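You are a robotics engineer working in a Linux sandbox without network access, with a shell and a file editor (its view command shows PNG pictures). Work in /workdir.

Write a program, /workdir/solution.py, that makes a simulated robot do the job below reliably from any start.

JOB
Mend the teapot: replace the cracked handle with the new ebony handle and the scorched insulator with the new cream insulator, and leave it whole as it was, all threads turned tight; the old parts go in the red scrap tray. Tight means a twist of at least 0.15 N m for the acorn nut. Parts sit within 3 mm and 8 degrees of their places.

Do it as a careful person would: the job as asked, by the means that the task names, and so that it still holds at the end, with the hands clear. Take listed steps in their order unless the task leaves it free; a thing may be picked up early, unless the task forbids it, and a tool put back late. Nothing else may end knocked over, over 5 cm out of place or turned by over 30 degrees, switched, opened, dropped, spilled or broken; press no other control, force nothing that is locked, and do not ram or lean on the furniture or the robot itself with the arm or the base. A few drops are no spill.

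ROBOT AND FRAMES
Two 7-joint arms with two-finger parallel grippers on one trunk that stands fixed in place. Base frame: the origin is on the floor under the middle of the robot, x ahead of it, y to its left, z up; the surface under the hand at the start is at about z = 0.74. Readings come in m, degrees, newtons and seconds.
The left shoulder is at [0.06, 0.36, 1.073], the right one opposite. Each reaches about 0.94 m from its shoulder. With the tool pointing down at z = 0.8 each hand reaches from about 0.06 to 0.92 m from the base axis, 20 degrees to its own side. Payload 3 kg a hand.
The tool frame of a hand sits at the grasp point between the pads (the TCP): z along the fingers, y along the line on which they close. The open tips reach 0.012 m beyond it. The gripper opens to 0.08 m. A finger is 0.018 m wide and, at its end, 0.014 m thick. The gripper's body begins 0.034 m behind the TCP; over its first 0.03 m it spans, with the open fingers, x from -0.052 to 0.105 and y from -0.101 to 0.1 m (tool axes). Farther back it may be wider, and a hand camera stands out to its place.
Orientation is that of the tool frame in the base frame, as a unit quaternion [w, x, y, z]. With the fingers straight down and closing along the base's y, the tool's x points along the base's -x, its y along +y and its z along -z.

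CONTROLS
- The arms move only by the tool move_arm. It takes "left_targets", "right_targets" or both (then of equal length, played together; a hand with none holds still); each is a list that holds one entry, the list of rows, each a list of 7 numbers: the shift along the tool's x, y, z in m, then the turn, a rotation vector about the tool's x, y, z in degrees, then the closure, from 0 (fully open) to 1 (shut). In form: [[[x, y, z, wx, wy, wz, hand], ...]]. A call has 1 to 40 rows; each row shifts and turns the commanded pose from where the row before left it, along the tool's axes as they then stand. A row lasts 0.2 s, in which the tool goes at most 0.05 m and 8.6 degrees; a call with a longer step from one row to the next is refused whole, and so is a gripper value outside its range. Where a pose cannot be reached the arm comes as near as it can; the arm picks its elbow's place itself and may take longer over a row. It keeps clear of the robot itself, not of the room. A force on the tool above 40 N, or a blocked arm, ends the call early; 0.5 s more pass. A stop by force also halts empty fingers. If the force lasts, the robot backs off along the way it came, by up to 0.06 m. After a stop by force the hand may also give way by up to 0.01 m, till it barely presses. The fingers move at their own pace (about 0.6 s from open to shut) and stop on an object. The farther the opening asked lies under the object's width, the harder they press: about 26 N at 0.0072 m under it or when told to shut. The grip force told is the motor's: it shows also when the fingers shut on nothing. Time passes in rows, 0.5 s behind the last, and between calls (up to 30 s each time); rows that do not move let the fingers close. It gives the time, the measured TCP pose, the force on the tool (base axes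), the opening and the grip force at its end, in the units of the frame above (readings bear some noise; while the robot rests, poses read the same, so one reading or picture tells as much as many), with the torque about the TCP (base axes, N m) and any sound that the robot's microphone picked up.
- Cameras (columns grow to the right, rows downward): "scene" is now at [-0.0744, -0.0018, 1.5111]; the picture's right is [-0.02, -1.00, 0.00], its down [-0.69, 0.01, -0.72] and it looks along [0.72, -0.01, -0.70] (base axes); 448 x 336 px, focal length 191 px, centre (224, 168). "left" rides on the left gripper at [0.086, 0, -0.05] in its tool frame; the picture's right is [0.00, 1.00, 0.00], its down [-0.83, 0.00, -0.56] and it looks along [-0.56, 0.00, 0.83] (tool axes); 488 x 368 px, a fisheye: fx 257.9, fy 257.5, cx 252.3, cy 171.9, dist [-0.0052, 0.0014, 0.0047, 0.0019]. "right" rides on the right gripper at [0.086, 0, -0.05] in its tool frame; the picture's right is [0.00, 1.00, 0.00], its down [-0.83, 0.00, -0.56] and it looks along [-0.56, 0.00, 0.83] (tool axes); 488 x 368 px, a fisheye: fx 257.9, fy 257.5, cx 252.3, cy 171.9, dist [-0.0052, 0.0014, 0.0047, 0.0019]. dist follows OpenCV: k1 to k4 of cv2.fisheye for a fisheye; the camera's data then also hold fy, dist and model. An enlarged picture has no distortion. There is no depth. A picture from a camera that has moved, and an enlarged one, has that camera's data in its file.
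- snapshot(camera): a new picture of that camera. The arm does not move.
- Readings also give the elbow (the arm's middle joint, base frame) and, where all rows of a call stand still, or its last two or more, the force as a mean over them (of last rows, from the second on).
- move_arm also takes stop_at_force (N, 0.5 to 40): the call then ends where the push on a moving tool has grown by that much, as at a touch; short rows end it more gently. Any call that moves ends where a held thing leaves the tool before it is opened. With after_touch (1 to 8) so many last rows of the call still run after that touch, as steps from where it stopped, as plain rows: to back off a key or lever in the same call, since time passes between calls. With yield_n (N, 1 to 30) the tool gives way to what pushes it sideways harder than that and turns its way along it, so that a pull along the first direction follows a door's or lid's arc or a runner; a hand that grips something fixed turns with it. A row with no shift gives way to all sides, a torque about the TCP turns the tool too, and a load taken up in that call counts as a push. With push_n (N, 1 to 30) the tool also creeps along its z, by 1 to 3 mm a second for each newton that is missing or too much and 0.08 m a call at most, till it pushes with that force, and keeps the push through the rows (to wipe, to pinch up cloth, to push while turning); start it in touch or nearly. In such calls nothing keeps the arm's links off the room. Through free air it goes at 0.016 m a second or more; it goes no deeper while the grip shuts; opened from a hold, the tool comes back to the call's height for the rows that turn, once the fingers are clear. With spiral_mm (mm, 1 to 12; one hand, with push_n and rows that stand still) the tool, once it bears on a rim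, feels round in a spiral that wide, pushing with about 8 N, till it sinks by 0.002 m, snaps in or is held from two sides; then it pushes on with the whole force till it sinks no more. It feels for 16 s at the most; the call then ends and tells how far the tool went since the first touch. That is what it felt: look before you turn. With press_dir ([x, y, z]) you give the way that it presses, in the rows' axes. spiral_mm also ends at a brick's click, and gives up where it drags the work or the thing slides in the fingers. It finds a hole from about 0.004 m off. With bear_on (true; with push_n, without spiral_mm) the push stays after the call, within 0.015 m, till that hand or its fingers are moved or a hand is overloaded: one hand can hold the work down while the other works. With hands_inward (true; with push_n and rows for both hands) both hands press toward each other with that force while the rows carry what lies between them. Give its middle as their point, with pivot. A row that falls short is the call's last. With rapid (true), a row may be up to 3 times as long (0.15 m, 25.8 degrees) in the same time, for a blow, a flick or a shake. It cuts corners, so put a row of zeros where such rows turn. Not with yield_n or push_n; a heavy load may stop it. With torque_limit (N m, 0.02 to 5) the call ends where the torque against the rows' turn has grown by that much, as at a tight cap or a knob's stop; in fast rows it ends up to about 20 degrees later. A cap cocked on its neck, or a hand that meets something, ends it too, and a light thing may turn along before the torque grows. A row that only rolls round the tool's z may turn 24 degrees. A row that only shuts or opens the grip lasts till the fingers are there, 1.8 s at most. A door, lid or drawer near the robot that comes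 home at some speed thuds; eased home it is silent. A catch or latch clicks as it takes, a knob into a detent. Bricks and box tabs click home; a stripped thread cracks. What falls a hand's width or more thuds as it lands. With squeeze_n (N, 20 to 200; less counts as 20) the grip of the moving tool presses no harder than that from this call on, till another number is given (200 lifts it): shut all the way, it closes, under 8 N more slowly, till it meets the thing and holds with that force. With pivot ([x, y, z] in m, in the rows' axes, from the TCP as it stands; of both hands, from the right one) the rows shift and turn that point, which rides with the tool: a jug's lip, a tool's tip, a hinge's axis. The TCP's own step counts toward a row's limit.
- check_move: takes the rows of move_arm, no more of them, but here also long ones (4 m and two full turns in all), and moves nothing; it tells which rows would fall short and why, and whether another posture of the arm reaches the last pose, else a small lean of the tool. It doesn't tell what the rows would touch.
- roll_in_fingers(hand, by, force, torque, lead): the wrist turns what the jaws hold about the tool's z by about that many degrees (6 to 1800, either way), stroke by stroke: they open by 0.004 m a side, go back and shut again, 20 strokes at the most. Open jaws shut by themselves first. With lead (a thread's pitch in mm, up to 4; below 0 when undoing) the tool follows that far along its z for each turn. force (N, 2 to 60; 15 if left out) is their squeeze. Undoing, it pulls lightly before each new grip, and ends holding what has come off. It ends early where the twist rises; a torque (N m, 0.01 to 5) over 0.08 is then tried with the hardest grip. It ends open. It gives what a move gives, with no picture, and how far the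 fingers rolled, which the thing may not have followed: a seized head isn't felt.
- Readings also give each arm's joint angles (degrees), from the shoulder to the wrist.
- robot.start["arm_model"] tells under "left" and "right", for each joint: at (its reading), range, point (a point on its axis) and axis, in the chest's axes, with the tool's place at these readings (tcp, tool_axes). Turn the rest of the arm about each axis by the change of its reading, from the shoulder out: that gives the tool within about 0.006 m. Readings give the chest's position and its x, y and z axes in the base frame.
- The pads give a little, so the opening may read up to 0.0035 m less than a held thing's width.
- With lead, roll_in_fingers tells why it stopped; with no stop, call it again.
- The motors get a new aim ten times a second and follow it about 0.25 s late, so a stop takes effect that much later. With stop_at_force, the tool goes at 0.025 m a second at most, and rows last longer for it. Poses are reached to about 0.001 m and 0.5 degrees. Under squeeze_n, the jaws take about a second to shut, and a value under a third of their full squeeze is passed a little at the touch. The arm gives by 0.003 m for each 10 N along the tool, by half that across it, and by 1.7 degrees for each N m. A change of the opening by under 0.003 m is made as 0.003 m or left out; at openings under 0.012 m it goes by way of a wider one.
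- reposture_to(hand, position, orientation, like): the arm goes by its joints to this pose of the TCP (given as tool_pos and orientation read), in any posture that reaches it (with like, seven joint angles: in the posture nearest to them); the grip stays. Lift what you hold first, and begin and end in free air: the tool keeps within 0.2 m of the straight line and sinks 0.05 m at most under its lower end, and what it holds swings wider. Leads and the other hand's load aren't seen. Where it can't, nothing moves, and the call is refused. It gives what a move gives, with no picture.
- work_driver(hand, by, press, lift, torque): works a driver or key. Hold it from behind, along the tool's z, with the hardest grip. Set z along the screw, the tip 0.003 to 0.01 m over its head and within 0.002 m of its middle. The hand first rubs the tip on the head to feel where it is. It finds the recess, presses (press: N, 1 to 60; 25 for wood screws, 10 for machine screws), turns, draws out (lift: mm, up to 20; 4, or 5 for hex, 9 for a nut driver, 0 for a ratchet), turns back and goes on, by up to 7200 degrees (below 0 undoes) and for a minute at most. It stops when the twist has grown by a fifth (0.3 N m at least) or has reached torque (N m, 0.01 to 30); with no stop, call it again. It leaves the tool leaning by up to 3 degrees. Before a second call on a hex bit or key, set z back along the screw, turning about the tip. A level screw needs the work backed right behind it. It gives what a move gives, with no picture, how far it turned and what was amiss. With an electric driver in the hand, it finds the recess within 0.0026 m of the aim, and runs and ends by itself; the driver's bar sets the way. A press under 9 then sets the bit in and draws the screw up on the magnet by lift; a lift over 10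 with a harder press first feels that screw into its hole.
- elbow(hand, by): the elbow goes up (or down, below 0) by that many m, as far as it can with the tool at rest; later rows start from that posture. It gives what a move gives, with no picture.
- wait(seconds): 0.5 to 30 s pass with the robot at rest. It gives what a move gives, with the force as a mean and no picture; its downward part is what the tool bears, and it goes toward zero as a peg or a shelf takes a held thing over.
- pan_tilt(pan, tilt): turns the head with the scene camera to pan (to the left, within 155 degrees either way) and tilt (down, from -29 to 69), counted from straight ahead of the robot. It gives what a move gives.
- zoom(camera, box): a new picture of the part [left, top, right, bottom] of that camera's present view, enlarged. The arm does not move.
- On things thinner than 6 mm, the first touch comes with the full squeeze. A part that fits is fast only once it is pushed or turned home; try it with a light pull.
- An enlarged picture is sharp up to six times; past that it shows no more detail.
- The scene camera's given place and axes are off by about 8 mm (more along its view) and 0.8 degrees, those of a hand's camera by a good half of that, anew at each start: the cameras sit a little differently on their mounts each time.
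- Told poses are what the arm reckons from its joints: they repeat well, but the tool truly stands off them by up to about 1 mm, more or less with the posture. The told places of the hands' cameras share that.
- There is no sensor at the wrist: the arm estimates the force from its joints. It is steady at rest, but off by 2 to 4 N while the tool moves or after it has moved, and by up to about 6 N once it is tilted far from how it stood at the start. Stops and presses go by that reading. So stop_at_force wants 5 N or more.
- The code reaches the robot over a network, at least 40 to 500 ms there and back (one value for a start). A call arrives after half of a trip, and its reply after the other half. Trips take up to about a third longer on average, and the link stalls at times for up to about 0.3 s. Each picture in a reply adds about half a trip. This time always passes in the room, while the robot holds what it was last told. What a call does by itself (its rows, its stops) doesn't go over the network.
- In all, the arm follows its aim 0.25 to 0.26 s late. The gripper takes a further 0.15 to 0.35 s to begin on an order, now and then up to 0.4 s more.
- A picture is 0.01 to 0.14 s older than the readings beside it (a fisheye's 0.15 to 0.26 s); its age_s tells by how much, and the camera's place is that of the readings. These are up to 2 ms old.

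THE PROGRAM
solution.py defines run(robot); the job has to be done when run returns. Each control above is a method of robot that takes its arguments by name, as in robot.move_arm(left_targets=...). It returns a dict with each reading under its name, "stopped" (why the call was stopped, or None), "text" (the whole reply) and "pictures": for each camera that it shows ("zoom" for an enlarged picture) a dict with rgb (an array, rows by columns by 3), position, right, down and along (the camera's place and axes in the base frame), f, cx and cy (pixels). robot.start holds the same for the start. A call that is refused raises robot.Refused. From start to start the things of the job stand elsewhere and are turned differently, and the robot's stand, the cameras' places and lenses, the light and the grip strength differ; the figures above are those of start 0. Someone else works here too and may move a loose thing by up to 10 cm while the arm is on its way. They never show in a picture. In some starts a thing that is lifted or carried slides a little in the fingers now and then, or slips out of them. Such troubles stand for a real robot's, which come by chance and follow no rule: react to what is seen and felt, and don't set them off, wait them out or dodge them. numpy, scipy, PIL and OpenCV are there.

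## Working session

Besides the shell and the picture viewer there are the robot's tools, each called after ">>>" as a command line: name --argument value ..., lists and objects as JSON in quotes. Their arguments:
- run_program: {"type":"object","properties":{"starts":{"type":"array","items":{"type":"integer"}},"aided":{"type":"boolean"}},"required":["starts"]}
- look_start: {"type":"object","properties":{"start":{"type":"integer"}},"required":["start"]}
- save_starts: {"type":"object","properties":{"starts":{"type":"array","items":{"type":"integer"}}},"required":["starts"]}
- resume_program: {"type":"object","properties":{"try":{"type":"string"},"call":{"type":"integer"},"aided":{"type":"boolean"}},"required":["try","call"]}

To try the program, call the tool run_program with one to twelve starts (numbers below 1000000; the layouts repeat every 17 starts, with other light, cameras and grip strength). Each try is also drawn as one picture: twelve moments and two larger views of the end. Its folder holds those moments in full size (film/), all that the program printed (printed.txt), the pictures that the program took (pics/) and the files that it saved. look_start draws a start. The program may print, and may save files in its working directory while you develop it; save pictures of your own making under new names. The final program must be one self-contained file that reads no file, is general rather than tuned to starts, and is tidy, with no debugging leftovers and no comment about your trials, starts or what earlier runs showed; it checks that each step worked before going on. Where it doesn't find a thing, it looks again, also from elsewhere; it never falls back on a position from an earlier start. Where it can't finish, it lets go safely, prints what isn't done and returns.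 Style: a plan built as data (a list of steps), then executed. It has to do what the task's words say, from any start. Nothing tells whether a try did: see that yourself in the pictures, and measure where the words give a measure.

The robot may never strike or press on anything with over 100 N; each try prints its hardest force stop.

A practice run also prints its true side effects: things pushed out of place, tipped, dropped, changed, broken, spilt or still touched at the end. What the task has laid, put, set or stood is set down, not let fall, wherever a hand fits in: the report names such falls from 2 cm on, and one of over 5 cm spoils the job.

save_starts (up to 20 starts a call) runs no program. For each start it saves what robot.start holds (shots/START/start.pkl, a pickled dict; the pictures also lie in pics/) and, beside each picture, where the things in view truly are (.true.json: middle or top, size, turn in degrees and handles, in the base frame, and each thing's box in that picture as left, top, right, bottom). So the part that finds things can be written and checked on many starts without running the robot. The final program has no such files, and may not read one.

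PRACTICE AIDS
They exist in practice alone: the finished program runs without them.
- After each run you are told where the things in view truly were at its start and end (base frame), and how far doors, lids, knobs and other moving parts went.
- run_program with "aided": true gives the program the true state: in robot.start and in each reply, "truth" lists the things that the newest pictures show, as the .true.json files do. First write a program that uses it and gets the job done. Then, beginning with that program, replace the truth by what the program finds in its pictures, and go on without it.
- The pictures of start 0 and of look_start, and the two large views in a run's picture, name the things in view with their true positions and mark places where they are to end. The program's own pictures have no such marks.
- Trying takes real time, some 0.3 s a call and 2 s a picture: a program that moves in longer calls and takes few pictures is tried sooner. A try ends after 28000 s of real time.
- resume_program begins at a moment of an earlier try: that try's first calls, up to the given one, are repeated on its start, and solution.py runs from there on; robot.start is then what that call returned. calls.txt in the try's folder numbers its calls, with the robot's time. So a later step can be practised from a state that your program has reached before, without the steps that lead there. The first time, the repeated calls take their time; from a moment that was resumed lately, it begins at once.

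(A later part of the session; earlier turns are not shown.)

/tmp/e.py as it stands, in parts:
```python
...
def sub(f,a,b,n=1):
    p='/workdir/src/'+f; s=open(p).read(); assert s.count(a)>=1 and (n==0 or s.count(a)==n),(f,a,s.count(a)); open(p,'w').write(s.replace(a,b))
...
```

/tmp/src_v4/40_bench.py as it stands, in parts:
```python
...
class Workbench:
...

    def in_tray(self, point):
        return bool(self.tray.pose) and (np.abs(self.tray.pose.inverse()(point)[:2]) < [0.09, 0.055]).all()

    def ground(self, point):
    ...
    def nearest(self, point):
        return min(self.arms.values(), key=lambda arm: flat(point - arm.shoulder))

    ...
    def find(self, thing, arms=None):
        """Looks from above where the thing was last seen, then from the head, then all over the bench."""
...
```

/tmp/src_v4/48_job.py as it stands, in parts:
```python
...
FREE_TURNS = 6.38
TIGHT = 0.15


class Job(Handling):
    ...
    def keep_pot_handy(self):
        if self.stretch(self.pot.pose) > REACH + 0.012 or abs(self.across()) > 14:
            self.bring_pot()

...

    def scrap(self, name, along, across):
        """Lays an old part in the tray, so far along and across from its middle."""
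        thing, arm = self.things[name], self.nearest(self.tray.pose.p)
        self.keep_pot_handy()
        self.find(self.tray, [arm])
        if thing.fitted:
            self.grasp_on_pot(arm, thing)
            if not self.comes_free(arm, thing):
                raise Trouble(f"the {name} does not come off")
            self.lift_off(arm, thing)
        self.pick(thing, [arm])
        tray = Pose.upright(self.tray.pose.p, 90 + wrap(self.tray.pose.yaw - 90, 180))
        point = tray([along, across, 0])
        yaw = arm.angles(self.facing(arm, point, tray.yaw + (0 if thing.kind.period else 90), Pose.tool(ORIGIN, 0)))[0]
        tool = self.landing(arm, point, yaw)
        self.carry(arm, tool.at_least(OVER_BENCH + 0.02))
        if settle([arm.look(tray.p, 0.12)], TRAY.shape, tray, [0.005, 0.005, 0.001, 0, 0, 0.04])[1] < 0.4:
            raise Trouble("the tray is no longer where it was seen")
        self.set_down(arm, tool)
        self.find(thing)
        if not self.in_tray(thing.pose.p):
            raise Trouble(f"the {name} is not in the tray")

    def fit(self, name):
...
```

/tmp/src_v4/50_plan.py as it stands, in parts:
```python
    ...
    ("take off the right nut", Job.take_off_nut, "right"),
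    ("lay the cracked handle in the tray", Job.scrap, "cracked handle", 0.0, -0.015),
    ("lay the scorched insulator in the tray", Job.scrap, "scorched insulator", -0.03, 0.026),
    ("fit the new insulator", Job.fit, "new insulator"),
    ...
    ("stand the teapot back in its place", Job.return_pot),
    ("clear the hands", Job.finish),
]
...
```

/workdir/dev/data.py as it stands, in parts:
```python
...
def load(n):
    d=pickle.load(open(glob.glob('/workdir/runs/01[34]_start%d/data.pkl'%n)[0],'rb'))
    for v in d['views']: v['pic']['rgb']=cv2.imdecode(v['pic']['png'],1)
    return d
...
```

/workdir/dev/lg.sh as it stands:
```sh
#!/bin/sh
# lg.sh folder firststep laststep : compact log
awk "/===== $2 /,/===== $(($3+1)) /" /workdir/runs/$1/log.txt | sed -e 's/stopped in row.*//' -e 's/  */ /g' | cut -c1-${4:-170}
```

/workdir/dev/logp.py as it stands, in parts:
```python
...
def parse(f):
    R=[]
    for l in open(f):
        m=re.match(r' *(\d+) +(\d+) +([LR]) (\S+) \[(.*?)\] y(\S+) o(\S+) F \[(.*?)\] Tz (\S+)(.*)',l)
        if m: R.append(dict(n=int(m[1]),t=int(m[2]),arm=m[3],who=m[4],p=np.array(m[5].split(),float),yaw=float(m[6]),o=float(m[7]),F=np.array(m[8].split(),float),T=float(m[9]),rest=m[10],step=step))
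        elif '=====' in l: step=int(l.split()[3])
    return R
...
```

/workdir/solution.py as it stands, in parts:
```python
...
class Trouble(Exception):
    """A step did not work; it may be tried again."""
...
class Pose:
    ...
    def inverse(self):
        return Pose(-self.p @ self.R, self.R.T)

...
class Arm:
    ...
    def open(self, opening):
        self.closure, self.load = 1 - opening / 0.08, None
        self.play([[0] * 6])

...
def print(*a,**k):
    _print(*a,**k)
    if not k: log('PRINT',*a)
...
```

```bash
cd /workdir; dev/lg.sh 031_start37 9 9 200 | awk 'NR>50 && NR<110'
```

```text
107 241 L spin/shut [516.5 219.1 915. ] y-114 o24.2 F [1. 0.1 1.7] Tz 0.04 q-45,5,61,141,-8,35,-91 e1.38
108 243 L spin/roll [516.7 219.2 915.5] y-26 o24.2 F [-0.8 2.5 1.7] Tz -0.01 q-33,4,50,141,-5,35,-4 e1.38
109 244 L spin/open [516.5 219.2 915.4] y-26 o34.3 F [-0.5 -0.3 1.5] Tz -0.01 q-34,4,50,141,-4,35,-5 e1.38
110 246 L spin/roll [516.4 218.1 915.8] y154 o34.3 F [ 0.2 -0.6 1.6] Tz 0.09 q-59,11,75,140,-18,37,-175 e1.38
111 248 L spin/go [516.3 221.1 914.7] y155 o34.3 F [-0.9 -1.7 1.3] Tz 0.11 q-59,11,75,141,-18,37,-175 e1.38
112 249 L spin/shut [516. 220.8 914.7] y154 o24.2 F [-1.9 -3. 1.5] Tz 0.07 q-59,11,75,141,-18,37,-175 e1.38
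113 252 L spin/roll [515.8 221.5 914.8] y-26 o24.2 F [-0.5 -1.5 0.7] Tz 0.1 q-33,3,49,141,-5,35,-4 e1.38
114 253 L comes_free/go [515.6 220.9 915.1] y-26 o24.2 F [-1.3 0.2 0.5] Tz 0.17 q-33,3,49,141,-4,35,-5 e1.38
115 253 FIT comes_free [25] [516.2 220.7 740.1] yaw 90.9 q0.82
115 253 T acorn 516,221,912 27/1; crack 517,177,887 -89/0; scorc 516,221,873 -89/0
116 255 L comes_free/go [515.8 220.7 919.7] y-25 o24.2 F [-1.2 -0.7 -0.4] Tz 0.01 q-33,3,49,141,-4,36,-5 e1.39
117 255 FIT comes_free [26] [516.4 220.7 740.1] yaw 90.9 q0.82
117 255 T acorn 516,220,916 28/0; crack 517,177,887 -89/0; scorc 516,221,873 -89/0
117 255 COMES_FREE True
118 257 L lift_off/go [516.1 220.8 925.8] y-25 o25.2 F [ 0.1 -0.8 -0.4] Tz 0.11 q-33,2,50,141,-2,37,-6 e1.39
119 258 L lift_off/go [515.2 219.9 943.9] y-25 o0.0 F [-1.1 0.2 1.2] Tz -0.22 q-32,-1,50,141,2,39,-10 e1.39 STOP 
119 258 PRINT take off the left nut: the left nut has left the fingers
119 258 TROUBLE
120 258 T cream 678,219,745 -81/0; cream 516,152,873 -86/0; ebony 560,417,748 163/0; acorn 248,220,323 0/54; acorn 516,152,906 -86/0; crack 513,196,887 -86/0; scorc 510,240,873 -86/0
121 258 T cream 678,219,745 -81/0; cream 516,152,873 -86/0; ebony 560,417,748 163/0; acorn 291,180,52 34/68; acorn 516,152,906 -86/0; crack 513,196,887 -86/0; scorc 510,240,873 -86/0
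122 261 L back_off/open [515. 219.9 943.9] y-25 o40.1 F [-1.4 0.1 1.5] Tz -0.21 q-32,-1,50,141,2,39,-10 e1.39
123 262 L back_off/go [516.1 221.3 949.2] y-25 o40.1 F [-1.9 -0.7 0.1] Tz -0.02 q-32,-2,49,140,3,40,-11 e1.39
124 265 L cross_to/go [516.1 219.7 990.1] y41 o55.9 F [ 0. -0.1 1.3] Tz -0.04 q-40,-10,56,138,11,48,49 e1.39
125 267 L arrive/go [515.9 221.1 948.5] y41 o55.9 F [-0.9 -0.5 1.9] Tz -0.04 q-42,-3,59,140,3,41,55 e1.39
127 271 L arrive/go [516.7 220.6 948.1] y-39 o55.9 F [-1.7 0.2 0.9] Tz 0.05 q-35,-2,52,140,2,41,-24 e1.39
128 271 FIT sight_pot [27, 28] [513.9 189.9 739.8] yaw 94.0 q0.50
128 271 T cream 516,152,873 -86/0; acorn 516,152,906 -86/0; crack 513,196,887 -86/0; scorc 510,240,873 -86/0
129 274 L cross_to/go [ 480.1 191.3 1078.3] y-22 o55.9 F [-0.6 -0.7 0.7] Tz 0.07 q-31,-26,49,135,21,64,-17 e1.38
130 276 L arrive/go [ 479.6 191.8 1078.6] y-22 o55.9 F [-0.9 -1.7 1.1] Tz 0.11 q-32,-25,49,134,21,65,-17 e1.38
131 276 SPOT teapot [29] [513.3 196.4 740. ] yaw 94.0
131 276 PRINT take off the left nut: the teapot is not where it was
131 276 TROUBLE
132 276 T cream 678,219,745 -81/0; cream 516,152,873 -86/0; ebony 560,417,748 163/0; acorn 602,269,11 -87/139; acorn 516,152,906 -86/0; crack 513,196,887 -86/0; scorc 510,240,873 -86/0
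133 276 T cream 678,219,745 -81/0; cream 516,152,873 -86/0; ebony 560,417,748 163/0; acorn 602,269,11 -87/139; acorn 516,152,906 -86/0; crack 513,196,887 -86/0; scorc 510,240,873 -86/0
134 281 L cross_to/go [509.9 239.7 989.9] y44 o55.9 F [-0.9 -0.6 1.5] Tz -0.04 q-55,-21,69,139,25,51,40 e1.38
135 284 L arrive/go [510.5 240.5 948.7] y44 o55.9 F [-1.5 -0.9 2. ] Tz -0.13 q-62,-14,78,141,21,43,43 e1.38
137 288 L arrive/go [510.4 240.4 948.7] y-36 o55.9 F [ 0.2 -1. 0.5] Tz 0.03 q-48,-7,64,142,9,41,-28 e1.39
138 288 FIT sight_pot [30, 31] [513.6 195.9 739.6] yaw 94.0 q0.84
138 288 T cream 516,152,873 -86/0; acorn 516,152,906 -86/0; crack 513,196,887 -86/0; scorc 510,240,873 -86/0
138 288 FIT gap_under [30, 31] [511.1 239.8 900.7] yaw 94.4 q0.11
138 288 T crack 513,196,887 -86/0; scorc 510,240,873 -86/0
138 288 GAP_UNDER None
139 290 L cross_to/go [477.4 231. 989.9] y-17 o55.9 F [ 0.7 -0.2 0.5] Tz 0.07 q-42,-23,59,144,26,50,-19 e1.38
140 292 L arrive/go [477.3 231.1 990. ] y-17 o55.9 F [ 0.1 -1.6 0.3] Tz 0.0 q-42,-23,59,144,25,51,-19 e1.38
141 292 SPOT left nut [32] False
142 296 L cross_to/go [ 409.2 579.9 1118.8] y-0 o55.9 F [-0.7 -0.8 1. ] Tz -0.14 q-60,-28,24,137,12,69,-42 e1.39
148 303 R cross_to/go [ 545.4 -170.4 991.4] y21 o44.4 F [-1.2 -0.7 -0.4] Tz 0.22 q13,1,8,129,0,49,0 e1.39
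149 305 R arrive/go [ 545.9 -173.3 989.3] y21 o44.4 F [-0.4 -0.7 0.1] Tz 0.28 q12,1,8,130,0,48,0 e1.39
150 305 SPOT left nut [37] False
151 307 R cross_to/go [ 548.8 -129. 990. ] y26 o44.4 F [-0.2 -2.5 -0.2] Tz 0.13 q15,4,10,125,-1,49,0 e1.38
152 309 R arrive/go [ 548.9 -129.2 990. ] y26 o44.4 F [-0.6 -2.2 0.5] Tz 0.09 q15,4,10,125,-1,49,0 e1.38
153 309 SPOT left nut [38] False
154 313 R cross_to/go [ 406.5 -579.8 1120.2] y-0 o44.4 F [1.1 0.5 0.4] Tz 0.16 q-11,-27,-18,137,-8,69,-24 e1.39
155 316 L cross_to/go [524.6 684.9 990.5] y35 o55.9 F [-1. -0.8 0.6] Tz -0.07 q-65,9,31,120,-6,51,4 e1.37
156 318 L arrive/go [524.6 684.9 990.5] y35 o55.9 F [-1. -0.8 0.6] Tz -0.07 q-65,9,31,120,-6,51,4 e1.37
157 318 SPOT left nut [39] False
158 322 L cross_to/go [634. 208.5 989.7] y-15 o55.9 F [-0.8 -1.3 0.1] Tz 0.01 q-33,19,51,113,-18,55,12 e1.35
159 325 L arrive/go [635.2 204.8 989.8] y-15 o55.9 F [-1.2 0.3 1.5] Tz 0.01 q-32,19,51,113,-18,54,12 e1.35
160 325 SPOT left nut [40] False
```

```bash
cd /workdir; grep -E '^(118|119) ' runs/031_start37/log.txt | cut -c1-400 | head -3; echo; for f in runs/0{19,20,23,24,26,27,31}_*; do grep -H -E 'lift_off' $f/log.txt | awk '{for(i=1;i<=NF;i++) if($i ~ /^o[0-9]/) printf "%s ", $i}'; echo " $f"; done | cut -c1-150
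```

```text
118   257   L lift_off/go [516.1 220.8 925.8] y-25 o25.2 F [ 0.1 -0.8 -0.4] Tz 0.11 q-33,2,50,141,-2,37,-6 e1.39
119   258   L lift_off/go [515.2 219.9 943.9] y-25 o0.0 F [-1.1  0.2  1.2] Tz -0.22 q-32,-1,50,141,2,39,-10 e1.39 STOP stopped in row 1 (left hand): the held thing left the tool; the commanded pose is now the measured one
119   258 PRINT take off the left nut: the left nut has left the fingers

o23.4 o23.4 o23.4 o23.4 o23.4 o23.4 o21.4 o21.4 o21.4 o20.6 o20.6 o20.6  runs/019_start1
o23.3 o23.3 o23.3 o23.3 o23.3 o23.3 o21.3 o21.3 o21.3 o20.6 o20.6 o20.6  runs/019_start10
o24.0 o24.0 o24.0 o24.4 o24.4 o24.4 o21.6 o21.6 o0.0  runs/019_start12
o23.9 o23.9 o23.9 o23.9 o23.9 o23.9 o23.9 o23.9 o23.9 o23.9 o23.9 o23.9  runs/019_start15
o23.1 o23.1 o23.1 o23.1 o23.1 o23.1 o21.3 o21.3 o21.3 o20.5 o20.5 o20.5  runs/019_start16
o23.2 o23.2 o23.2 o23.2 o23.2 o23.2 o21.2 o21.2 o21.2 o20.5 o20.5 o20.5  runs/019_start2
o23.2 o23.2 o23.2 o23.2 o23.2 o23.2 o21.4 o21.4 o21.4 o20.5 o20.5 o20.5  runs/019_start3
o23.2 o23.2 o23.2 o23.2 o23.2 o23.2 o21.4 o21.4 o21.4 o20.6 o20.6 o20.6  runs/019_start4
o24.2 o24.2 o24.2 o23.8 o23.8 o23.8 o21.5 o21.5 o21.5 o20.7 o20.7 o20.7  runs/019_start5
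o23.5 o23.5 o23.5 o23.5 o23.5 o23.5 o21.4 o21.4 o21.4 o20.7 o20.7 o20.7  runs/019_start6
o24.0 o24.0 o24.0 o23.6 o23.6 o23.6 o21.2 o21.2 o21.2 o20.6 o20.6 o20.4  runs/019_start8
o23.7 o23.7 o23.7 o24.1 o24.1 o24.1 o21.5 o21.5 o21.5 o20.7 o20.7 o20.7  runs/019_start9
o24.3 o24.3 o24.3  runs/020_start0
o23.1 o23.1 o23.1  runs/020_start10
o24.1 o24.1 o24.1  runs/020_start7
o24.0 o24.0 o24.0 o24.0 o24.0 o24.0  runs/020_start8
o24.4 o24.4 o24.0 o24.0 o21.6 o21.6 o20.8 o20.8  runs/023_start12
o23.8 o23.8 o23.4 o23.4  runs/023_start19
o24.2 o24.2 o24.2 o24.2  runs/023_start21
o23.2 o23.2 o23.9 o23.9  runs/023_start32
o24.0 o24.0 o24.1 o24.1 o21.5 o21.5 o20.6 o20.6  runs/023_start33
o23.3 o23.3 o23.6 o23.6 o21.4 o21.4 o20.6 o20.6  runs/023_start7
o23.9 o23.9  runs/024_start18
o24.2 o24.2  runs/024_start19
o24.1 o24.1  runs/024_start27
o24.1 o24.1  runs/026_start13
o23.4 o23.4 o23.8 o23.8 o21.5 o21.5 o20.7 o20.7  runs/026_start19
o24.2 o24.2 o24.0 o24.0  runs/026_start21
o23.2 o23.2 o23.2 o23.2 o21.4 o21.4 o20.5 o20.5  runs/026_start32
o23.7 o23.7 o23.3 o23.3 o21.5 o21.5 o20.7 o20.7  runs/026_start9
 runs/027_start3
 runs/027_start6
 runs/027_start9
o25.2 o0.0  runs/031_start37
o24.0 o24.0 o24.0 o24.0 o21.3 o21.3 o20.5 o20.5  runs/031_start38
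o23.2 o23.2 o24.1 o24.1 o21.3 o21.3 o20.4 o20.4  runs/031_start39
o24.1 o24.1 o23.5 o23.5 o21.4 o21.4 o20.6 o20.6  runs/031_start40
o24.1 o24.1 o24.1 o24.1 o21.4 o21.4 o20.6 o20.6  runs/031_start45
o24.2 o24.2 o24.2 o24.2 o21.5 o21.5 o20.7 o20.7  runs/031_start47
o23.3 o23.3 o24.2 o24.2 o21.4 o21.4 o20.6 o20.6  runs/031_start48
o23.4 o23.4 o23.2 o23.2 o21.4 o21.4 o20.6 o20.6  runs/031_start49
```

```bash
cd /workdir; grep -H -B1 -E 'STOP.*left the tool' runs/0{19,20,22,23,24,26,27,31}_*/log.txt | grep -v '^--' | sed 's/runs.//; s/.log.txt//; s/ q-\?[0-9].* e1...//; s/the held thing.*//' | cut -c1-150
```

```text
019_start12-159   352   R travel/go [480.1 -80.5 989.8] y34 o24.4 F [-1.7 -0.1 -0.7] Tz -0.05
019_start12:160   354   R travel/go [480.3 -80.7 903.3] y34 o0.0 F [-2.6  0.4  2.4] Tz -0.04 STOP stopped in row 8 (right hand): 
019_start12-177   380    T cream 625,56,873 -84/0; crack 620,99,891 -84/1; scorc 616,143,873 -84/0
019_start12:178   382   R lift_off/go [620.3  99.3 926.3] y96 o0.0 F [-0.4 -0.6 -1.6] Tz -0.07 STOP stopped in row 6 (right hand): 
020_start0-118   249   L travel/go [602.  361.8 989.6] y-14 o24.3 F [ 1.2  0.3 -0.6] Tz -0.19
020_start0:119   250   L travel/go [601.7 360.5 942.2] y-13 o0.0 F [ 0.6  0.3 -0.5] Tz 0.06 STOP stopped in row 5 (left hand): 
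020_start7-158   361   L <module>/experiment [684.7 365.5 754.1] y1 o23.5 F [-1.1  0.8  0.9] Tz 0.09
020_start7:159   365   L travel/go [502.7 379.4 990.1] y-80 o0.0 F [0.4 0.  0.2] Tz -0.1 STOP stopped in row 17 (left hand): 
020_start7-295   676   L <module>/experiment [531.6 380.8 753.5] y7 o21.4 F [-1.5  1.2 -0.2] Tz 0.15
020_start7:296   678   L travel/go [531.8 380.1 875. ] y7 o0.0 F [ 0.  -1.1 -0.5] Tz -0.11 STOP stopped in row 4 (left hand): 
023_start7-519  1013   R take/go [441.5  49.9 774.8] y48 o23.5 F [ 1.3 -0.1 -0.4] Tz -0.02
023_start7:520  1016   R carry/go [578.   59.  948.4] y62 o0.0 F [ 0.8 -1.   0.9] Tz 0.01 STOP stopped in row 11 (right hand): 
024_start18-175   322   L take/go [726.6 177.  773.9] y-15 o23.9 F [ 1.3  1.5 -0.4] Tz 0.13
024_start18:176   329   L travel/go [698.4 189.8 990.1] y179 o0.0 F [ 0.7 -0.3  1.8] Tz -0.12 STOP stopped in row 28 (left hand): 
024_start19-229   472   L arrive/go [606.1 311.6 770. ] y16 o24.2 F [ 3.1  0.4 -2.1] Tz 0.1
024_start19:230   474   L lower/go [606.5 312.1 759.5] y16 o0.0 F [ 2.   1.  -1.5] Tz -0.07 STOP stopped in row 6 (left hand): 
024_start27-152   306   L back_off/go [581.3 389.6 948.9] y-169 o23.8 F [ 0.2 -2.4 -0.7] Tz 0.19
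024_start27:153   309   L carry/go [488.7 377.5 787.5] y-149 o0.0 F [-2.1 -0.3 -0.5] Tz -0.02 STOP stopped in row 11 (left hand): 
026_start19-112   238   L lift_off/go [625.2 136.2 944.4] y-30 o23.4 F [ 1.2 -1.3 -3.7] Tz 0.17
026_start19:113   241   L carry/go [600.7 350.7 885.6] y-30 o0.0 F [-0.1  0.  -0.4] Tz 0.11 STOP stopped in row 8 (left hand): 
026_start19-238   492   L take/go [609.8 361.4 774.4] y-178 o24.2 F [ 2.2  0.5 -2.7] Tz 0.08
026_start19:239   496   L carry/go [679.9 430.6 949.7] y-126 o14.0 F [ 1.1 -2.  -0.6] Tz 0.26 STOP stopped in row 12 (left hand): 
026_start21-198   425   L take/go [660.9 211.  778. ] y-74 o24.2 F [-0.9 -0.3  0.2] Tz 0.14
026_start21:199   427   L carry/go [680.2 248.8 794.8] y-55 o0.0 F [-2.1 -1.6  1.3] Tz 0.19 STOP stopped in row 4 (left hand): 
026_start32-208   392   R take/go [ 638.5 -109.2  778.2] y113 o23.2 F [0.6 1.6 0.9] Tz 0.0
026_start32:209   394   R carry/go [ 679.7 -161.3  796. ] y71 o0.0 F [ 0.   1.9 -0.1] Tz -0.05 STOP stopped in row 7 (right hand): 
026_start32-258   475   L take/go [713.3 478.1 774.4] y-13 o16.1 F [ 0.   0.6 -1.2] Tz 0.21
026_start32:259   478   L carry/go [713.1 478.  795.2] y-60 o0.0 F [-1.6  1.4  0.7] Tz 0.09 STOP stopped in row 8 (left hand): 
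027_start6-125   270   L take/go [646.8 210.3 774.6] y-12 o16.0 F [-0.3  0.3 -0.2] Tz 0.01
027_start6:126   274   L carry/go [658.2 210.9 794.6] y-104 o0.0 F [-0.8  1.5 -0.6] Tz 0.07 STOP stopped in row 15 (left hand): 
027_start6-152   324   L carry/go [660.3 209.7 794.7] y-104 o16.0 F [ 0.1  1.6 -1.6] Tz 0.04
027_start6:153   326   L arrive/go [660.2 209.1 774.3] y-104 o0.0 F [2.  0.7 0.7] Tz 0.07 STOP stopped in row 3 (left hand): 
027_start6-191   409   L take/go [512.8 232.4 776.5] y72 o20.7 F [-0.1  2.2 -1.3] Tz -0.05
027_start6:192   412   L carry/go [453.7 162.2 794.8] y-31 o0.0 F [ 0.6  0.4 -1.7] Tz -0.04 STOP stopped in row 16 (left hand): 
031_start37-118   257   L lift_off/go [516.1 220.8 925.8] y-25 o25.2 F [ 0.1 -0.8 -0.4] Tz 0.11
031_start37:119   258   L lift_off/go [515.2 219.9 943.9] y-25 o0.0 F [-1.1  0.2  1.2] Tz -0.22 STOP stopped in row 1 (left hand): 
031_start40-401   718   R take/go [ 501.  -230.9  774.3] y16 o23.9 F [ 1.1  0.8 -0.2] Tz 0.04
031_start40:402   719   R carry/go [ 501.  -231.   795.5] y36 o0.0 F [-1.2  1.1 -1.2] Tz 0.09 STOP stopped in row 4 (right hand): 
031_start45-360   650   L spin/open [594.   66.6 908.4] y141 o34.2 F [ 1.  -0.1  1.1] Tz 0.02
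031_start45:361   653   L spin/roll [594.1  66.2 907.9] y72 o34.2 F [-0.9 -0.5  1.4] Tz 0.03 STOP stopped in row 13 (right hand): 
```

```bash
cd /workdir; grep -n -m1 -B9 -A8 'shut on 0' runs/026_start13/log.txt | cut -c1-210; echo; sed -n '/^358 /,/^372 /p' runs/031_start45/log.txt | cut -c1-190
```

```text
190-182   355   R spin/roll [521.  -73.7 915.7] y-22 o34.0 F [ 0.5 -0.7  1.7] Tz -0.02 q-8,15,40,127,-14,41,64 e1.36
191-183   356   R spin/go [520.9 -72.3 915.5] y-21 o34.0 F [ 0.1 -0.5  1.6] Tz -0.19 q-8,15,40,127,-15,41,63 e1.36
192-184   357   R spin/shut [520.5 -72.2 914.3] y-21 o24.1 F [-0.2  0.1  1.7] Tz -0.17 q-8,16,40,127,-15,41,63 e1.36
193-185   360   R spin/roll [520.8 -72.6 916.9] y175 o24.1 F [-0.3  0.1 -0.4] Tz -0.06 q-37,36,72,125,-45,52,-112 e1.31
194-186   362   R spin/open [520.6 -72.2 916.1] y175 o34.3 F [0.2 0.4 0.1] Tz -0.04 q-37,36,72,125,-45,52,-112 e1.31
195-187   364   R spin/roll [520.4 -71.8 915.7] y40 o34.3 F [ 0.7 -1.3  0.8] Tz -0.18 q-18,18,50,127,-21,42,6 e1.35
196-188   364   R spin/go [521.9 -74.  915.6] y41 o34.3 F [ 0.1 -0.7  1.7] Tz -0.25 q-17,18,50,127,-21,42,6 e1.35 heard: thud
197-189   366   R spin/shut [522.  -74.3 916. ] y41 o0.0 F [-0.7 -2.8  3.2] Tz -0.06 q-17,18,50,127,-21,42,6 e1.35
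198-190   367   R spin/shut [521.9 -73.9 916.1] y41 o0.0 F [-1.  -1.8  3.1] Tz -0.07 q-17,18,50,127,-21,42,5 e1.35
199:190   367 PRINT take off the right nut: the right fingers shut on 0 mm, not on 24 mm
200-190   367 TROUBLE
201-191   367    T cream 645,93,745 41/0; cream 517,-76,873 -86/0; ebony 449,303,748 7/0; acorn 479,190,751 45/0; acorn 900,-280,752 151/90; crack 514,-32,887 -86/0; scorc 511,11,873 -85/0
202-192   367    T cream 645,93,745 41/0; cream 517,-76,873 -86/0; ebony 449,303,748 7/0; acorn 479,190,751 45/0; acorn 900,-280,752 151/90; crack 514,-32,887 -86/0; scorc 511,11,873 -85/0
203-193   368   R back_off/open [521.9 -74.1 915.5] y41 o40.1 F [-0.1 -1.   1.1] Tz -0.05 q-17,18,50,127,-21,42,6 e1.35
204-194   370   R back_off/go [521.7 -73.5 949.3] y41 o40.1 F [-0.4 -1.   0.1] Tz -0.09 q-20,14,53,126,-16,46,2 e1.37
205-195   372   R travel/go [520.4 -73.5 989.9] y-37 o56.1 F [ 0.3 -0.6  2. ] Tz -0.1 q-14,6,46,125,-6,49,73 e1.38
206-196   374   R arrive/go [521.1 -72.9 949.2] y-36 o56.1 F [ 0.3 -1.   2.3] Tz -0.15 q-15,12,48,127,-13,45,77 e1.37
207-198   378   R arrive/go [521.7 -72.5 949.1] y43 o56.1 F [-0.1 -1.5  0.5] Tz -0.06 q-26,16,59,126,-20,46,3 e1.36

358   645   L spin/shut [593.8  65.9 909. ] y71 o24.1 F [0.5 0.4 0.1] Tz 0.06 q5,24,24,113,-14,45,109 e1.33
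359   648   L spin/roll [594.1  66.5 908.4] y141 o24.1 F [-0.3  2.9  2.9] Tz 0.0 q-31,50,70,110,-55,62,-157 e1.25
360   650   L spin/open [594.   66.6 908.4] y141 o34.2 F [ 1.  -0.1  1.1] Tz 0.02 q-31,50,70,110,-55,62,-157 e1.25
361   653   L spin/roll [594.1  66.2 907.9] y72 o34.2 F [-0.9 -0.5  1.4] Tz 0.03 q6,24,23,113,-13,45,109 e1.33 STOP stopped in row 13 (right hand): the held thing left the tool; the commande
361   653 PRINT turn the left nut on tight: the left arm was stopped: stopped in row 13 (right hand): the held thing left the tool; the commanded pose is now the measured one
361   653 TROUBLE
362   653    T cream 647,78,873 -39/0; cream 607,0,873 -115/0; ebony 626,39,887 63/0; acorn 646,78,906 56/0; acorn 540,-170,751 42/0; crack 718,-243,752 -93/0
363   653    T cream 647,78,873 -39/0; cream 607,0,873 -115/0; ebony 626,39,887 63/0; acorn 646,78,906 56/0; crack 718,-243,752 -93/0
364   654   R back_off/open [610.5 -41.4 884.1] y99 o40.0 F [-0.3  2.5 -3.6] Tz -0.24 q-16,39,39,111,56,44,-129 e1.28
365   659   R back_off/go [ 408.  -579.5 1120.5] y-0 o40.0 F [ 2.1 -1.2 -1.5] Tz -0.15 q-60,-28,24,137,12,69,-42 e1.39
366   660   L back_off/go [594.4  66.  948.7] y72 o34.2 F [ 1.1  0.8 -1.2] Tz 0.08 q6,20,24,112,-10,49,107 e1.34
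367   662   L cross_to/go [593.8  66.  990.6] y49 o56.1 F [-0.1 -0.6  0.6] Tz 0.1 q3,16,27,110,-9,54,83 e1.35
368   664   L arrive/go [593.2  65.7 949. ] y49 o56.1 F [ 1.1 -1.3 -0.4] Tz 0.23 q4,20,26,112,-11,49,85 e1.34
370   667   L arrive/go [594.4  66.7 948.8] y-31 o56.1 F [ 0.5 -0.3 -0.3] Tz 0.03 q-7,23,38,111,-18,51,9 e1.34
371   667 FIT sight_pot [60, 61] [611.1  24.8 738.4] yaw 94.1 q0.11
371   667    T cream 647,78,873 -39/0; cream 607,0,873 -115/0; ebony 626,39,887 63/0; acorn 646,78,906 56/0
372   669   L cross_to/go [ 566.    43.8 1078.4] y-32 o56.1 F [-0.2 -0.9 -0.8] Tz 0.08 q-8,11,43,106,-8,65,5 e1.37
```

```bash
cd /workdir
PYTHONPATH=dev python3 - <<'E'
from e import *
sub('40_bench.py','''    def in_tray(self, point):
        return bool(self.tray.pose) and (np.abs(self.tray.pose.inverse()(point)[:2]) < [0.09, 0.055]).all()
''','''    def in_tray(self, points):
        return bool(self.tray.pose) and (np.abs(self.tray.pose.inverse()(points)[..., :2]) < [0.09, 0.055]).all()
''')
sub('48_job.py','TIGHT = 0.15\n','TIGHT = 0.15\nPLACES_IN_TRAY = {"cracked handle": (0, -0.015, 0), "scorched insulator": (-0.03, 0.026, 0)}\n')
sub('48_job.py','''    def scrap(self, name, along, across):
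        """Lays an old part in the tray, so far along and across from its middle."""
        thing, arm = self.things[name], self.nearest(self.tray.pose.p)
        self.keep_pot_handy()
        self.find(self.tray, [arm])
        if thing.fitted:
''','''    def is_scrapped(self, thing):
        """Looks whether the whole of a part lies in the tray."""
        self.find(thing)
        return self.in_tray(thing.pose(thing.kind.shape[0].points))

    def scrap(self, name):
        thing, arm = self.things[name], self.nearest(self.tray.pose.p)
        self.find(self.tray, [arm])
        if thing.fitted:
            self.keep_pot_handy()
''')
sub('48_job.py','tray([along, across, 0])','tray(PLACES_IN_TRAY[name])')
sub('48_job.py','''        self.find(thing)
        if not self.in_tray(thing.pose.p):
            raise Trouble(f"the {name} is not in the tray")
''','''        if not self.is_scrapped(thing):
            raise Trouble(f"the {name} is not in the tray")

    def check_scrap(self):
        self.find(self.tray)
        for name in PLACES_IN_TRAY:
            if not self.is_scrapped(self.things[name]):
                self.scrap(name)
''')
sub('50_plan.py',', 0.0, -0.015)',')')
sub('50_plan.py',', -0.03, 0.026)',')')
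sub('50_plan.py','''    ("clear the hands"''','''    ("see that the old parts still lie in the tray", Job.check_scrap),
    ("clear the hands"''')
E
dev/build.sh; timeout 500 python3 dev/dry.py 3 15 2>&1 | tail -5
python3 - <<'E'
import ast,re
s=open('/workdir/solution.py').read(); t=ast.parse(s)
names=[n.name for n in ast.walk(t) if isinstance(n,(ast.FunctionDef,ast.ClassDef))]+[x.id for n in t.body if isinstance(n,ast.Assign) for g in n.targets for x in ast.walk(g) if isinstance(x,ast.Name)]
print([n for n in names if len(re.findall(r'\b'+n+r'\b',s))<2], len(s.splitlines()), max(map(len,s.splitlines())))
print(re.findall(r'open\(["\']|pickle|truth|hook|experiment',s))
E
```

```text
3 home 522,220/65 W516,163/90(2s) F520,529 F480,-50 Gl4 Gl3 Gl2 Gr3 back 0 t787
     {(13, 'travel/cross_to', 'clear'): (2, [516.0, 208.0, 930.0])}
15 home 692,130/59 W660,103/90 F660,369 F640,-110 Gr22 Gl10 Gl3 Gr3 back 0 t787
     {(12, 'scrap/grasp_on_pot', 'far'): 786, (12, 'grasp_on_pot/grasp', 'far'): 786, (12, 'grasp/shut', 'far'): 786, (12, 'scrap/comes_free', 'far'): 786, (12, 'scrap/lift_off', 'far'): 786, (12, 'scrap/carry', 'far'): 786}
['__call__', '__matmul__'] 1467 133
[]
```

>>> run_program --starts '[100,101,102,103,104,105,106,107]'

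```text
start 100: the program ran to its end; ended at 1005 s after 522 calls; force stops 0; side effects: none; picture: runs/032_start100/film.png
truly, at the start (base frame, m): silver teapot middle [0.705, 0.151, 0.822], turned -121.0 degrees; cream insulator middle [0.81, -0.028, 0.745], turned -143.0 degrees; cream insulator middle [0.67, 0.092, 0.873], turned -121.0 degrees; ebony handle middle [0.854, 0.374, 0.748], turned 177.0 degrees; acorn nut middle [0.715, 0.167, 0.906], turned -121.0 degrees; acorn nut middle [0.67, 0.092, 0.906], turned -121.0 degrees; cracked handle middle [0.692, 0.13, 0.887], turned -121.0 degrees; scorched insulator middle [0.715, 0.167, 0.873], turned -121.0 degrees; pot scrap top [0.8, -0.24, 0.744], turned -93.0 degrees
truly, at the end (base frame, m): silver teapot middle [0.706, 0.152, 0.822], turned -121.0 degrees; cream insulator middle [0.671, 0.092, 0.873], turned -120.0 degrees; ebony handle middle [0.694, 0.13, 0.887], turned 60.0 degrees; acorn nut middle [0.716, 0.168, 0.906], turned 131.0 degrees; acorn nut middle [0.671, 0.092, 0.906], turned 94.0 degrees; cracked handle middle [0.814, -0.24, 0.752], turned -93.0 degrees; scorched insulator middle [0.772, -0.268, 0.749], turned -93.0 degrees; pot scrap top [0.8, -0.24, 0.744], turned -93.0 degrees; drip pan middle [0.635, 0.62, 0.745], turned -90.0 degrees
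stand the teapot where both hands can work: the left arm falls short
The left nut holds against 0.34 N m.
The right nut holds against 0.22 N m.
The teapot is mended.

start 101: the program ran to its end; ended at 1029 s after 530 calls; force stops 0; side effects: none; picture: runs/032_start101/film.png
truly, at the start (base frame, m): silver teapot middle [0.679, 0.247, 0.822], turned -45.0 degrees; cream insulator middle [0.585, 0.017, 0.745], turned -91.0 degrees; cream insulator middle [0.729, 0.198, 0.873], turned -45.0 degrees; ebony handle middle [0.915, 0.439, 0.748], turned 33.0 degrees; acorn nut middle [0.666, 0.26, 0.906], turned -45.0 degrees; acorn nut middle [0.729, 0.198, 0.906], turned -45.0 degrees; cracked handle middle [0.697, 0.229, 0.887], turned -45.0 degrees; scorched insulator middle [0.666, 0.26, 0.873], turned -45.0 degrees; pot scrap top [0.7, -0.14, 0.744], turned -93.0 degrees; red scrap tray middle [0.7, -0.14, 0.752], turned -93.0 degrees; drip pan middle [0.535, 0.72, 0.745], turned -90.0 degrees
truly, at the end (base frame, m): silver teapot middle [0.682, 0.246, 0.822], turned -46.0 degrees; cream insulator middle [0.668, 0.26, 0.873], turned 37.0 degrees; cream insulator middle [0.729, 0.197, 0.873], turned -46.0 degrees; ebony handle middle [0.7, 0.227, 0.887], turned -45.0 degrees; acorn nut middle [0.669, 0.26, 0.906], turned -174.0 degrees; acorn nut middle [0.73, 0.196, 0.906], turned 42.0 degrees; cracked handle middle [0.715, -0.141, 0.752], turned -94.0 degrees; scorched insulator middle [0.674, -0.169, 0.749], turned 88.0 degrees; pot scrap top [0.7, -0.14, 0.744], turned -93.0 degrees; drip pan middle [0.535, 0.72, 0.745], turned -90.0 degrees; candle cup middle [0.625, 0.73, 0.758], turned -90.0 degrees
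turn the left nut on tight: the left nut is no longer where it was seen
The left nut holds against 0.47 N m.
The right nut holds against 0.32 N m.
The teapot is mended.

start 102: the program ran to its end; ended at 1471 s after 780 calls; force stops 0; side effects: pot nut1 on the floor; picture: runs/032_start102/film.png
truly, at the start (base frame, m): silver teapot middle [0.669, 0.107, 0.822], turned -142.0 degrees; cream insulator middle [0.845, 0.268, 0.745], turned 77.0 degrees; cream insulator middle [0.615, 0.064, 0.873], turned -142.0 degrees; ebony handle middle [0.802, 0.366, 0.748], turned 82.0 degrees; acorn nut middle [0.684, 0.118, 0.906], turned -142.0 degrees; acorn nut middle [0.615, 0.064, 0.906], turned -142.0 degrees; cracked handle middle [0.649, 0.091, 0.887], turned -142.0 degrees; scorched insulator middle [0.684, 0.118, 0.873], turned -142.0 degrees; pot scrap top [0.75, -0.14, 0.744], turned -93.0 degrees
truly, at the end (base frame, m): silver teapot middle [0.636, 0.109, 0.822], turned -87.0 degrees; cream insulator middle [0.845, 0.268, 0.745], turned 77.0 degrees; cream insulator middle [0.639, 0.04, 0.873], turned -88.0 degrees; ebony handle middle [0.802, 0.366, 0.748], turned 82.0 degrees; acorn nut middle [0.639, 0.33, 0.751], turned 42.0 degrees; acorn nut middle [1.031, -0.37, 0.011], turned 25.0 degrees; cracked handle middle [0.637, 0.084, 0.887], turned -87.0 degrees; scorched insulator middle [0.635, 0.127, 0.873], turned -87.0 degrees; pot scrap top [0.75, -0.14, 0.744], turned -93.0 degrees; drip pan middle [0.585, 0.72, 0.745], turned -90.0 degrees
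take off the right nut: the right nut has left the fingers
take off the right nut: the right nut is not to be seen
take off the right nut: the right nut is not to be seen
take off the right nut: the right nut is not to be seen
take off the right nut: the left arm falls short
take off the right nut: the left arm falls short
take off the right nut: the left arm falls short
Not done: take off the right nut; lay the cracked handle in the tray; lay the scorched insulator in the tray; fit the new insulator; fit the ebony handle; turn the left nut on tight; turn the right nut on tight; stand the teapot back in its place; see that the old parts still lie in the tray; clear the hands

start 103: the program ran to its end; ended at 929 s after 509 calls; force stops 0; side effects: none; picture: runs/032_start103/film.png
truly, at the start (base frame, m): silver teapot middle [0.726, -0.056, 0.822], turned -95.0 degrees; cream insulator middle [0.517, 0.112, 0.745], turned 123.0 degrees; cream insulator middle [0.72, -0.125, 0.873], turned -95.0 degrees; ebony handle middle [0.615, 0.273, 0.748], turned 34.0 degrees; acorn nut middle [0.728, -0.037, 0.906], turned -95.0 degrees; acorn nut middle [0.72, -0.125, 0.906], turned -95.0 degrees; cracked handle middle [0.724, -0.081, 0.887], turned -95.0 degrees; scorched insulator middle [0.728, -0.037, 0.873], turned -95.0 degrees; pot scrap top [0.7, -0.29, 0.744], turned -93.0 degrees; red scrap tray middle [0.7, -0.29, 0.752], turned -93.0 degrees
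truly, at the end (base frame, m): silver teapot middle [0.727, -0.055, 0.822], turned -96.0 degrees; cream insulator middle [0.729, -0.037, 0.873], turned 147.0 degrees; cream insulator middle [0.721, -0.125, 0.873], turned -95.0 degrees; ebony handle middle [0.724, -0.082, 0.887], turned -96.0 degrees; acorn nut middle [0.729, -0.037, 0.906], turned 158.0 degrees; acorn nut middle [0.72, -0.124, 0.906], turned 116.0 degrees; cracked handle middle [0.715, -0.291, 0.752], turned -92.0 degrees; scorched insulator middle [0.672, -0.319, 0.749], turned -92.0 degrees; pot scrap top [0.7, -0.29, 0.744], turned -93.0 degrees; drip pan middle [0.535, 0.57, 0.745], turned -90.0 degrees; drip pan middle [0.535, 0.66, 0.745], turned -90.0 degrees; candle cup middle [0.625, 0.58, 0.758], turned -90.0 degrees; candle cup middle [0.625, 0.655, 0.758], turned -90.0 degrees
The left nut holds against 0.27 N m.
The right nut holds against 0.39 N m.
The teapot is mended.

start 104: the program ran to its end; ended at 908 s after 510 calls; force stops 0; side effects: none; picture: runs/032_start104/film.png
truly, at the start (base frame, m): silver teapot middle [0.71, 0.094, 0.822], turned -101.0 degrees; cream insulator middle [0.79, -0.059, 0.745], turned -45.0 degrees; cream insulator middle [0.696, 0.026, 0.873], turned -101.0 degrees; ebony handle middle [0.726, 0.339, 0.748], turned 100.0 degrees; acorn nut middle [0.714, 0.112, 0.906], turned -101.0 degrees; acorn nut middle [0.696, 0.026, 0.906], turned -101.0 degrees; cracked handle middle [0.705, 0.069, 0.887], turned -101.0 degrees; scorched insulator middle [0.714, 0.112, 0.873], turned -101.0 degrees; pot scrap top [0.75, -0.24, 0.744], turned -93.0 degrees; red scrap tray middle [0.75, -0.24, 0.752], turned -93.0 degrees
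truly, at the end (base frame, m): silver teapot middle [0.71, 0.093, 0.822], turned -102.0 degrees; cream insulator middle [0.714, 0.111, 0.873], turned -81.0 degrees; cream insulator middle [0.695, 0.025, 0.873], turned -105.0 degrees; ebony handle middle [0.704, 0.067, 0.887], turned 78.0 degrees; acorn nut middle [0.714, 0.111, 0.906], turned 171.0 degrees; acorn nut middle [0.695, 0.025, 0.906], turned 107.0 degrees; cracked handle middle [0.765, -0.241, 0.752], turned -93.0 degrees; scorched insulator middle [0.725, -0.271, 0.749], turned -93.0 degrees; pot scrap top [0.75, -0.24, 0.744], turned -93.0 degrees; drip pan middle [0.585, 0.62, 0.745], turned -90.0 degrees; drip pan middle [0.585, 0.71, 0.745], turned -90.0 degrees
The left nut holds against 0.18 N m.
The right nut holds against 0.37 N m.
The teapot is mended.

start 105: the program ran to its end; ended at 878 s after 503 calls; force stops 0; side effects: none; picture: runs/032_start105/film.png
truly, at the start (base frame, m): silver teapot middle [0.533, 0.243, 0.822], turned -115.0 degrees; cream insulator middle [0.678, 0.219, 0.745], turned -81.0 degrees; cream insulator middle [0.504, 0.18, 0.873], turned -115.0 degrees; ebony handle middle [0.56, 0.417, 0.748], turned 163.0 degrees; acorn nut middle [0.541, 0.26, 0.906], turned -115.0 degrees; acorn nut middle [0.504, 0.18, 0.906], turned -115.0 degrees; cracked handle middle [0.522, 0.22, 0.887], turned -115.0 degrees; scorched insulator middle [0.541, 0.26, 0.873], turned -115.0 degrees; pot scrap top [0.65, -0.14, 0.744], turned -93.0 degrees; red scrap tray middle [0.65, -0.14, 0.752], turned -93.0 degrees
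truly, at the end (base frame, m): silver teapot middle [0.533, 0.242, 0.822], turned -116.0 degrees; cream insulator middle [0.541, 0.259, 0.873], turned -72.0 degrees; cream insulator middle [0.504, 0.179, 0.873], turned -114.0 degrees; ebony handle middle [0.522, 0.22, 0.887], turned 65.0 degrees; acorn nut middle [0.541, 0.258, 0.906], turned 128.0 degrees; acorn nut middle [0.503, 0.179, 0.906], turned 65.0 degrees; cracked handle middle [0.666, -0.14, 0.752], turned -92.0 degrees; scorched insulator middle [0.625, -0.17, 0.749], turned -93.0 degrees; pot scrap top [0.65, -0.14, 0.744], turned -93.0 degrees; drip pan middle [0.485, 0.72, 0.745], turned -90.0 degrees; candle cup middle [0.575, 0.73, 0.758], turned -90.0 degrees; drip pan middle [0.485, 0.81, 0.745], turned -90.0 degrees
The left nut holds against 0.44 N m.
The right nut holds against 0.42 N m.
The teapot is mended.

start 106: the program ran to its end; ended at 936 s after 522 calls; force stops 0; side effects: none; picture: runs/032_start106/film.png
truly, at the start (base frame, m): silver teapot middle [0.731, 0.005, 0.822], turned -143.0 degrees; cream insulator middle [0.883, 0.093, 0.745], turned 171.0 degrees; cream insulator middle [0.676, -0.037, 0.873], turned -143.0 degrees; ebony handle middle [0.727, 0.354, 0.748], turned 108.0 degrees; acorn nut middle [0.746, 0.016, 0.906], turned -143.0 degrees; acorn nut middle [0.676, -0.037, 0.906], turned -143.0 degrees; cracked handle middle [0.711, -0.011, 0.887], turned -143.0 degrees; pot scrap top [0.8, -0.24, 0.744], turned -93.0 degrees
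truly, at the end (base frame, m): silver teapot middle [0.73, 0.004, 0.822], turned -143.0 degrees; cream insulator middle [0.744, 0.016, 0.873], turned 176.0 degrees; cream insulator middle [0.674, -0.037, 0.873], turned -144.0 degrees; ebony handle middle [0.71, -0.011, 0.887], turned 37.0 degrees; acorn nut middle [0.744, 0.015, 0.906], turned 163.0 degrees; acorn nut middle [0.674, -0.037, 0.906], turned 70.0 degrees; cracked handle middle [0.817, -0.242, 0.752], turned -93.0 degrees; scorched insulator middle [0.772, -0.268, 0.749], turned -93.0 degrees; pot scrap top [0.8, -0.24, 0.744], turned -93.0 degrees; drip pan middle [0.635, 0.62, 0.745], turned -90.0 degrees
The left nut holds against 0.44 N m.
The right nut holds against 0.37 N m.
The teapot is mended.

start 107: the program ran to its end; ended at 962 s after 508 calls; force stops 0; side effects: none; picture: runs/032_start107/film.png
truly, at the start (base frame, m): silver teapot middle [0.718, 0.114, 0.822], turned -113.0 degrees; cream insulator middle [0.56, 0.162, 0.745], turned 17.0 degrees; cream insulator middle [0.691, 0.05, 0.873], turned -113.0 degrees; ebony handle middle [0.494, 0.363, 0.748], turned -150.0 degrees; acorn nut middle [0.725, 0.131, 0.906], turned -113.0 degrees; acorn nut middle [0.691, 0.05, 0.906], turned -113.0 degrees; cracked handle middle [0.708, 0.09, 0.887], turned -113.0 degrees; scorched insulator middle [0.725, 0.131, 0.873], turned -113.0 degrees; pot scrap top [0.65, -0.14, 0.744], turned -93.0 degrees; red scrap tray middle [0.65, -0.14, 0.752], turned -93.0 degrees
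truly, at the end (base frame, m): silver teapot middle [0.718, 0.114, 0.822], turned -114.0 degrees; cream insulator middle [0.726, 0.131, 0.873], turned 12.0 degrees; cream insulator middle [0.691, 0.051, 0.873], turned -114.0 degrees; ebony handle middle [0.708, 0.091, 0.887], turned 67.0 degrees; acorn nut middle [0.726, 0.131, 0.906], turned 154.0 degrees; acorn nut middle [0.69, 0.05, 0.906], turned 100.0 degrees; cracked handle middle [0.665, -0.14, 0.752], turned -93.0 degrees; scorched insulator middle [0.624, -0.166, 0.749], turned -93.0 degrees; pot scrap top [0.65, -0.14, 0.744], turned -93.0 degrees; drip pan middle [0.485, 0.72, 0.745], turned -90.0 degrees; candle cup middle [0.575, 0.73, 0.758], turned -90.0 degrees
The left nut holds against 0.37 N m.
The right nut holds against 0.49 N m.
The teapot is mended.
```

```bash
cd /workdir; cp -r src /tmp/src_v5; cp solution.py /tmp/solution_v5.py; ls runs/032_start102; grep -v -E 'move_arm$|zoom$' runs/032_start102/calls.txt | head -12; sed -n 188,215p runs/032_start102/calls.txt | tr '\n' ';'; echo; ls runs/032_start102/pics | sed -n 55,90p | tr '\n' ' '
```

```text
calls.txt
film
film.png
pics
printed.txt
solution.py
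3 7.0 s pan_tilt
4 7.1 s snapshot
190 359.9 s pan_tilt
191 360.0 s snapshot
382 716.6 s pan_tilt
383 716.7 s snapshot
504 946.5 s pan_tilt
505 946.6 s snapshot
665 1255.9 s pan_tilt
666 1256.0 s snapshot
188 354.4 s zoom;189 358.8 s move_arm;190 359.9 s pan_tilt;191 360.0 s snapshot;192 360.2 s zoom;193 360.4 s zoom;194 360.6 s zoom;195 364.8 s move_arm;196 366.7 s move_arm;197 366.9 s zoom;198 368.2 s move_arm;199 369.5 s move_arm;200 369.6 s zoom;201 371.4 s move_arm;202 372.6 s move_arm;203 372.7 s zoom;204 376.1 s move_arm;205 377.3 s move_arm;206 377.4 s zoom;207 380.9 s move_arm;208 382.1 s move_arm;209 382.3 s zoom;210 385.8 s move_arm;211 387.0 s move_arm;212 387.1 s zoom;213 390.6 s move_arm;214 391.8 s move_arm;215 392.0 s zoom;
212_zoom.json 212_zoom.png 214_zoom.json 214_zoom.png 223_zoom.json 223_zoom.png 226_scene.json 226_scene.png 227_zoom.json 227_zoom.png 228_zoom.json 228_zoom.png 229_zoom.json 229_zoom.png 232_zoom.json 232_zoom.png 235_zoom.json 235_zoom.png 238_zoom.json 238_zoom.png 241_zoom.json 241_zoom.png 245_zoom.json 245_zoom.png 248_zoom.json 248_zoom.png 251_zoom.json 251_zoom.png 255_zoom.json 255_zoom.png 258_zoom.json 258_zoom.png 261_zoom.json 261_zoom.png 264_zoom.json 264_zoom.png 
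```

```bash
cd /workdir; sed -n 168,189p runs/032_start102/calls.txt | tr '\n' ';'; echo; python3 - <<'E'
import json,glob
for f in sorted(glob.glob('runs/032_start102/pics/2[0-2]*_zoom.json'))[:6]:
    d=json.load(open(f)); print(f[-13:],d.get('position'))
E
```

```text
168 329.6 s move_arm;169 330.5 s move_arm;170 331.7 s move_arm;171 333.1 s move_arm;172 334.3 s move_arm;173 336.6 s move_arm;174 337.4 s move_arm;175 338.6 s move_arm;176 340.8 s move_arm;177 341.8 s move_arm;178 342.0 s zoom;179 343.5 s move_arm;180 343.7 s zoom;181 344.8 s move_arm;182 345.7 s move_arm;183 347.3 s move_arm;184 348.7 s move_arm;185 349.5 s move_arm;186 353.1 s move_arm;187 354.3 s move_arm;188 354.4 s zoom;189 358.8 s move_arm;
212_zoom.json [0.6765, -0.0394, 0.965]
214_zoom.json [0.6786, -0.0385, 0.9681]
223_zoom.json [0.4942, -0.1579, 1.0393]
227_zoom.json [-0.0769, 0.0107, 1.5079]
228_zoom.json [-0.0769, 0.0107, 1.5079]
229_zoom.json [-0.0769, 0.0107, 1.5079]
```

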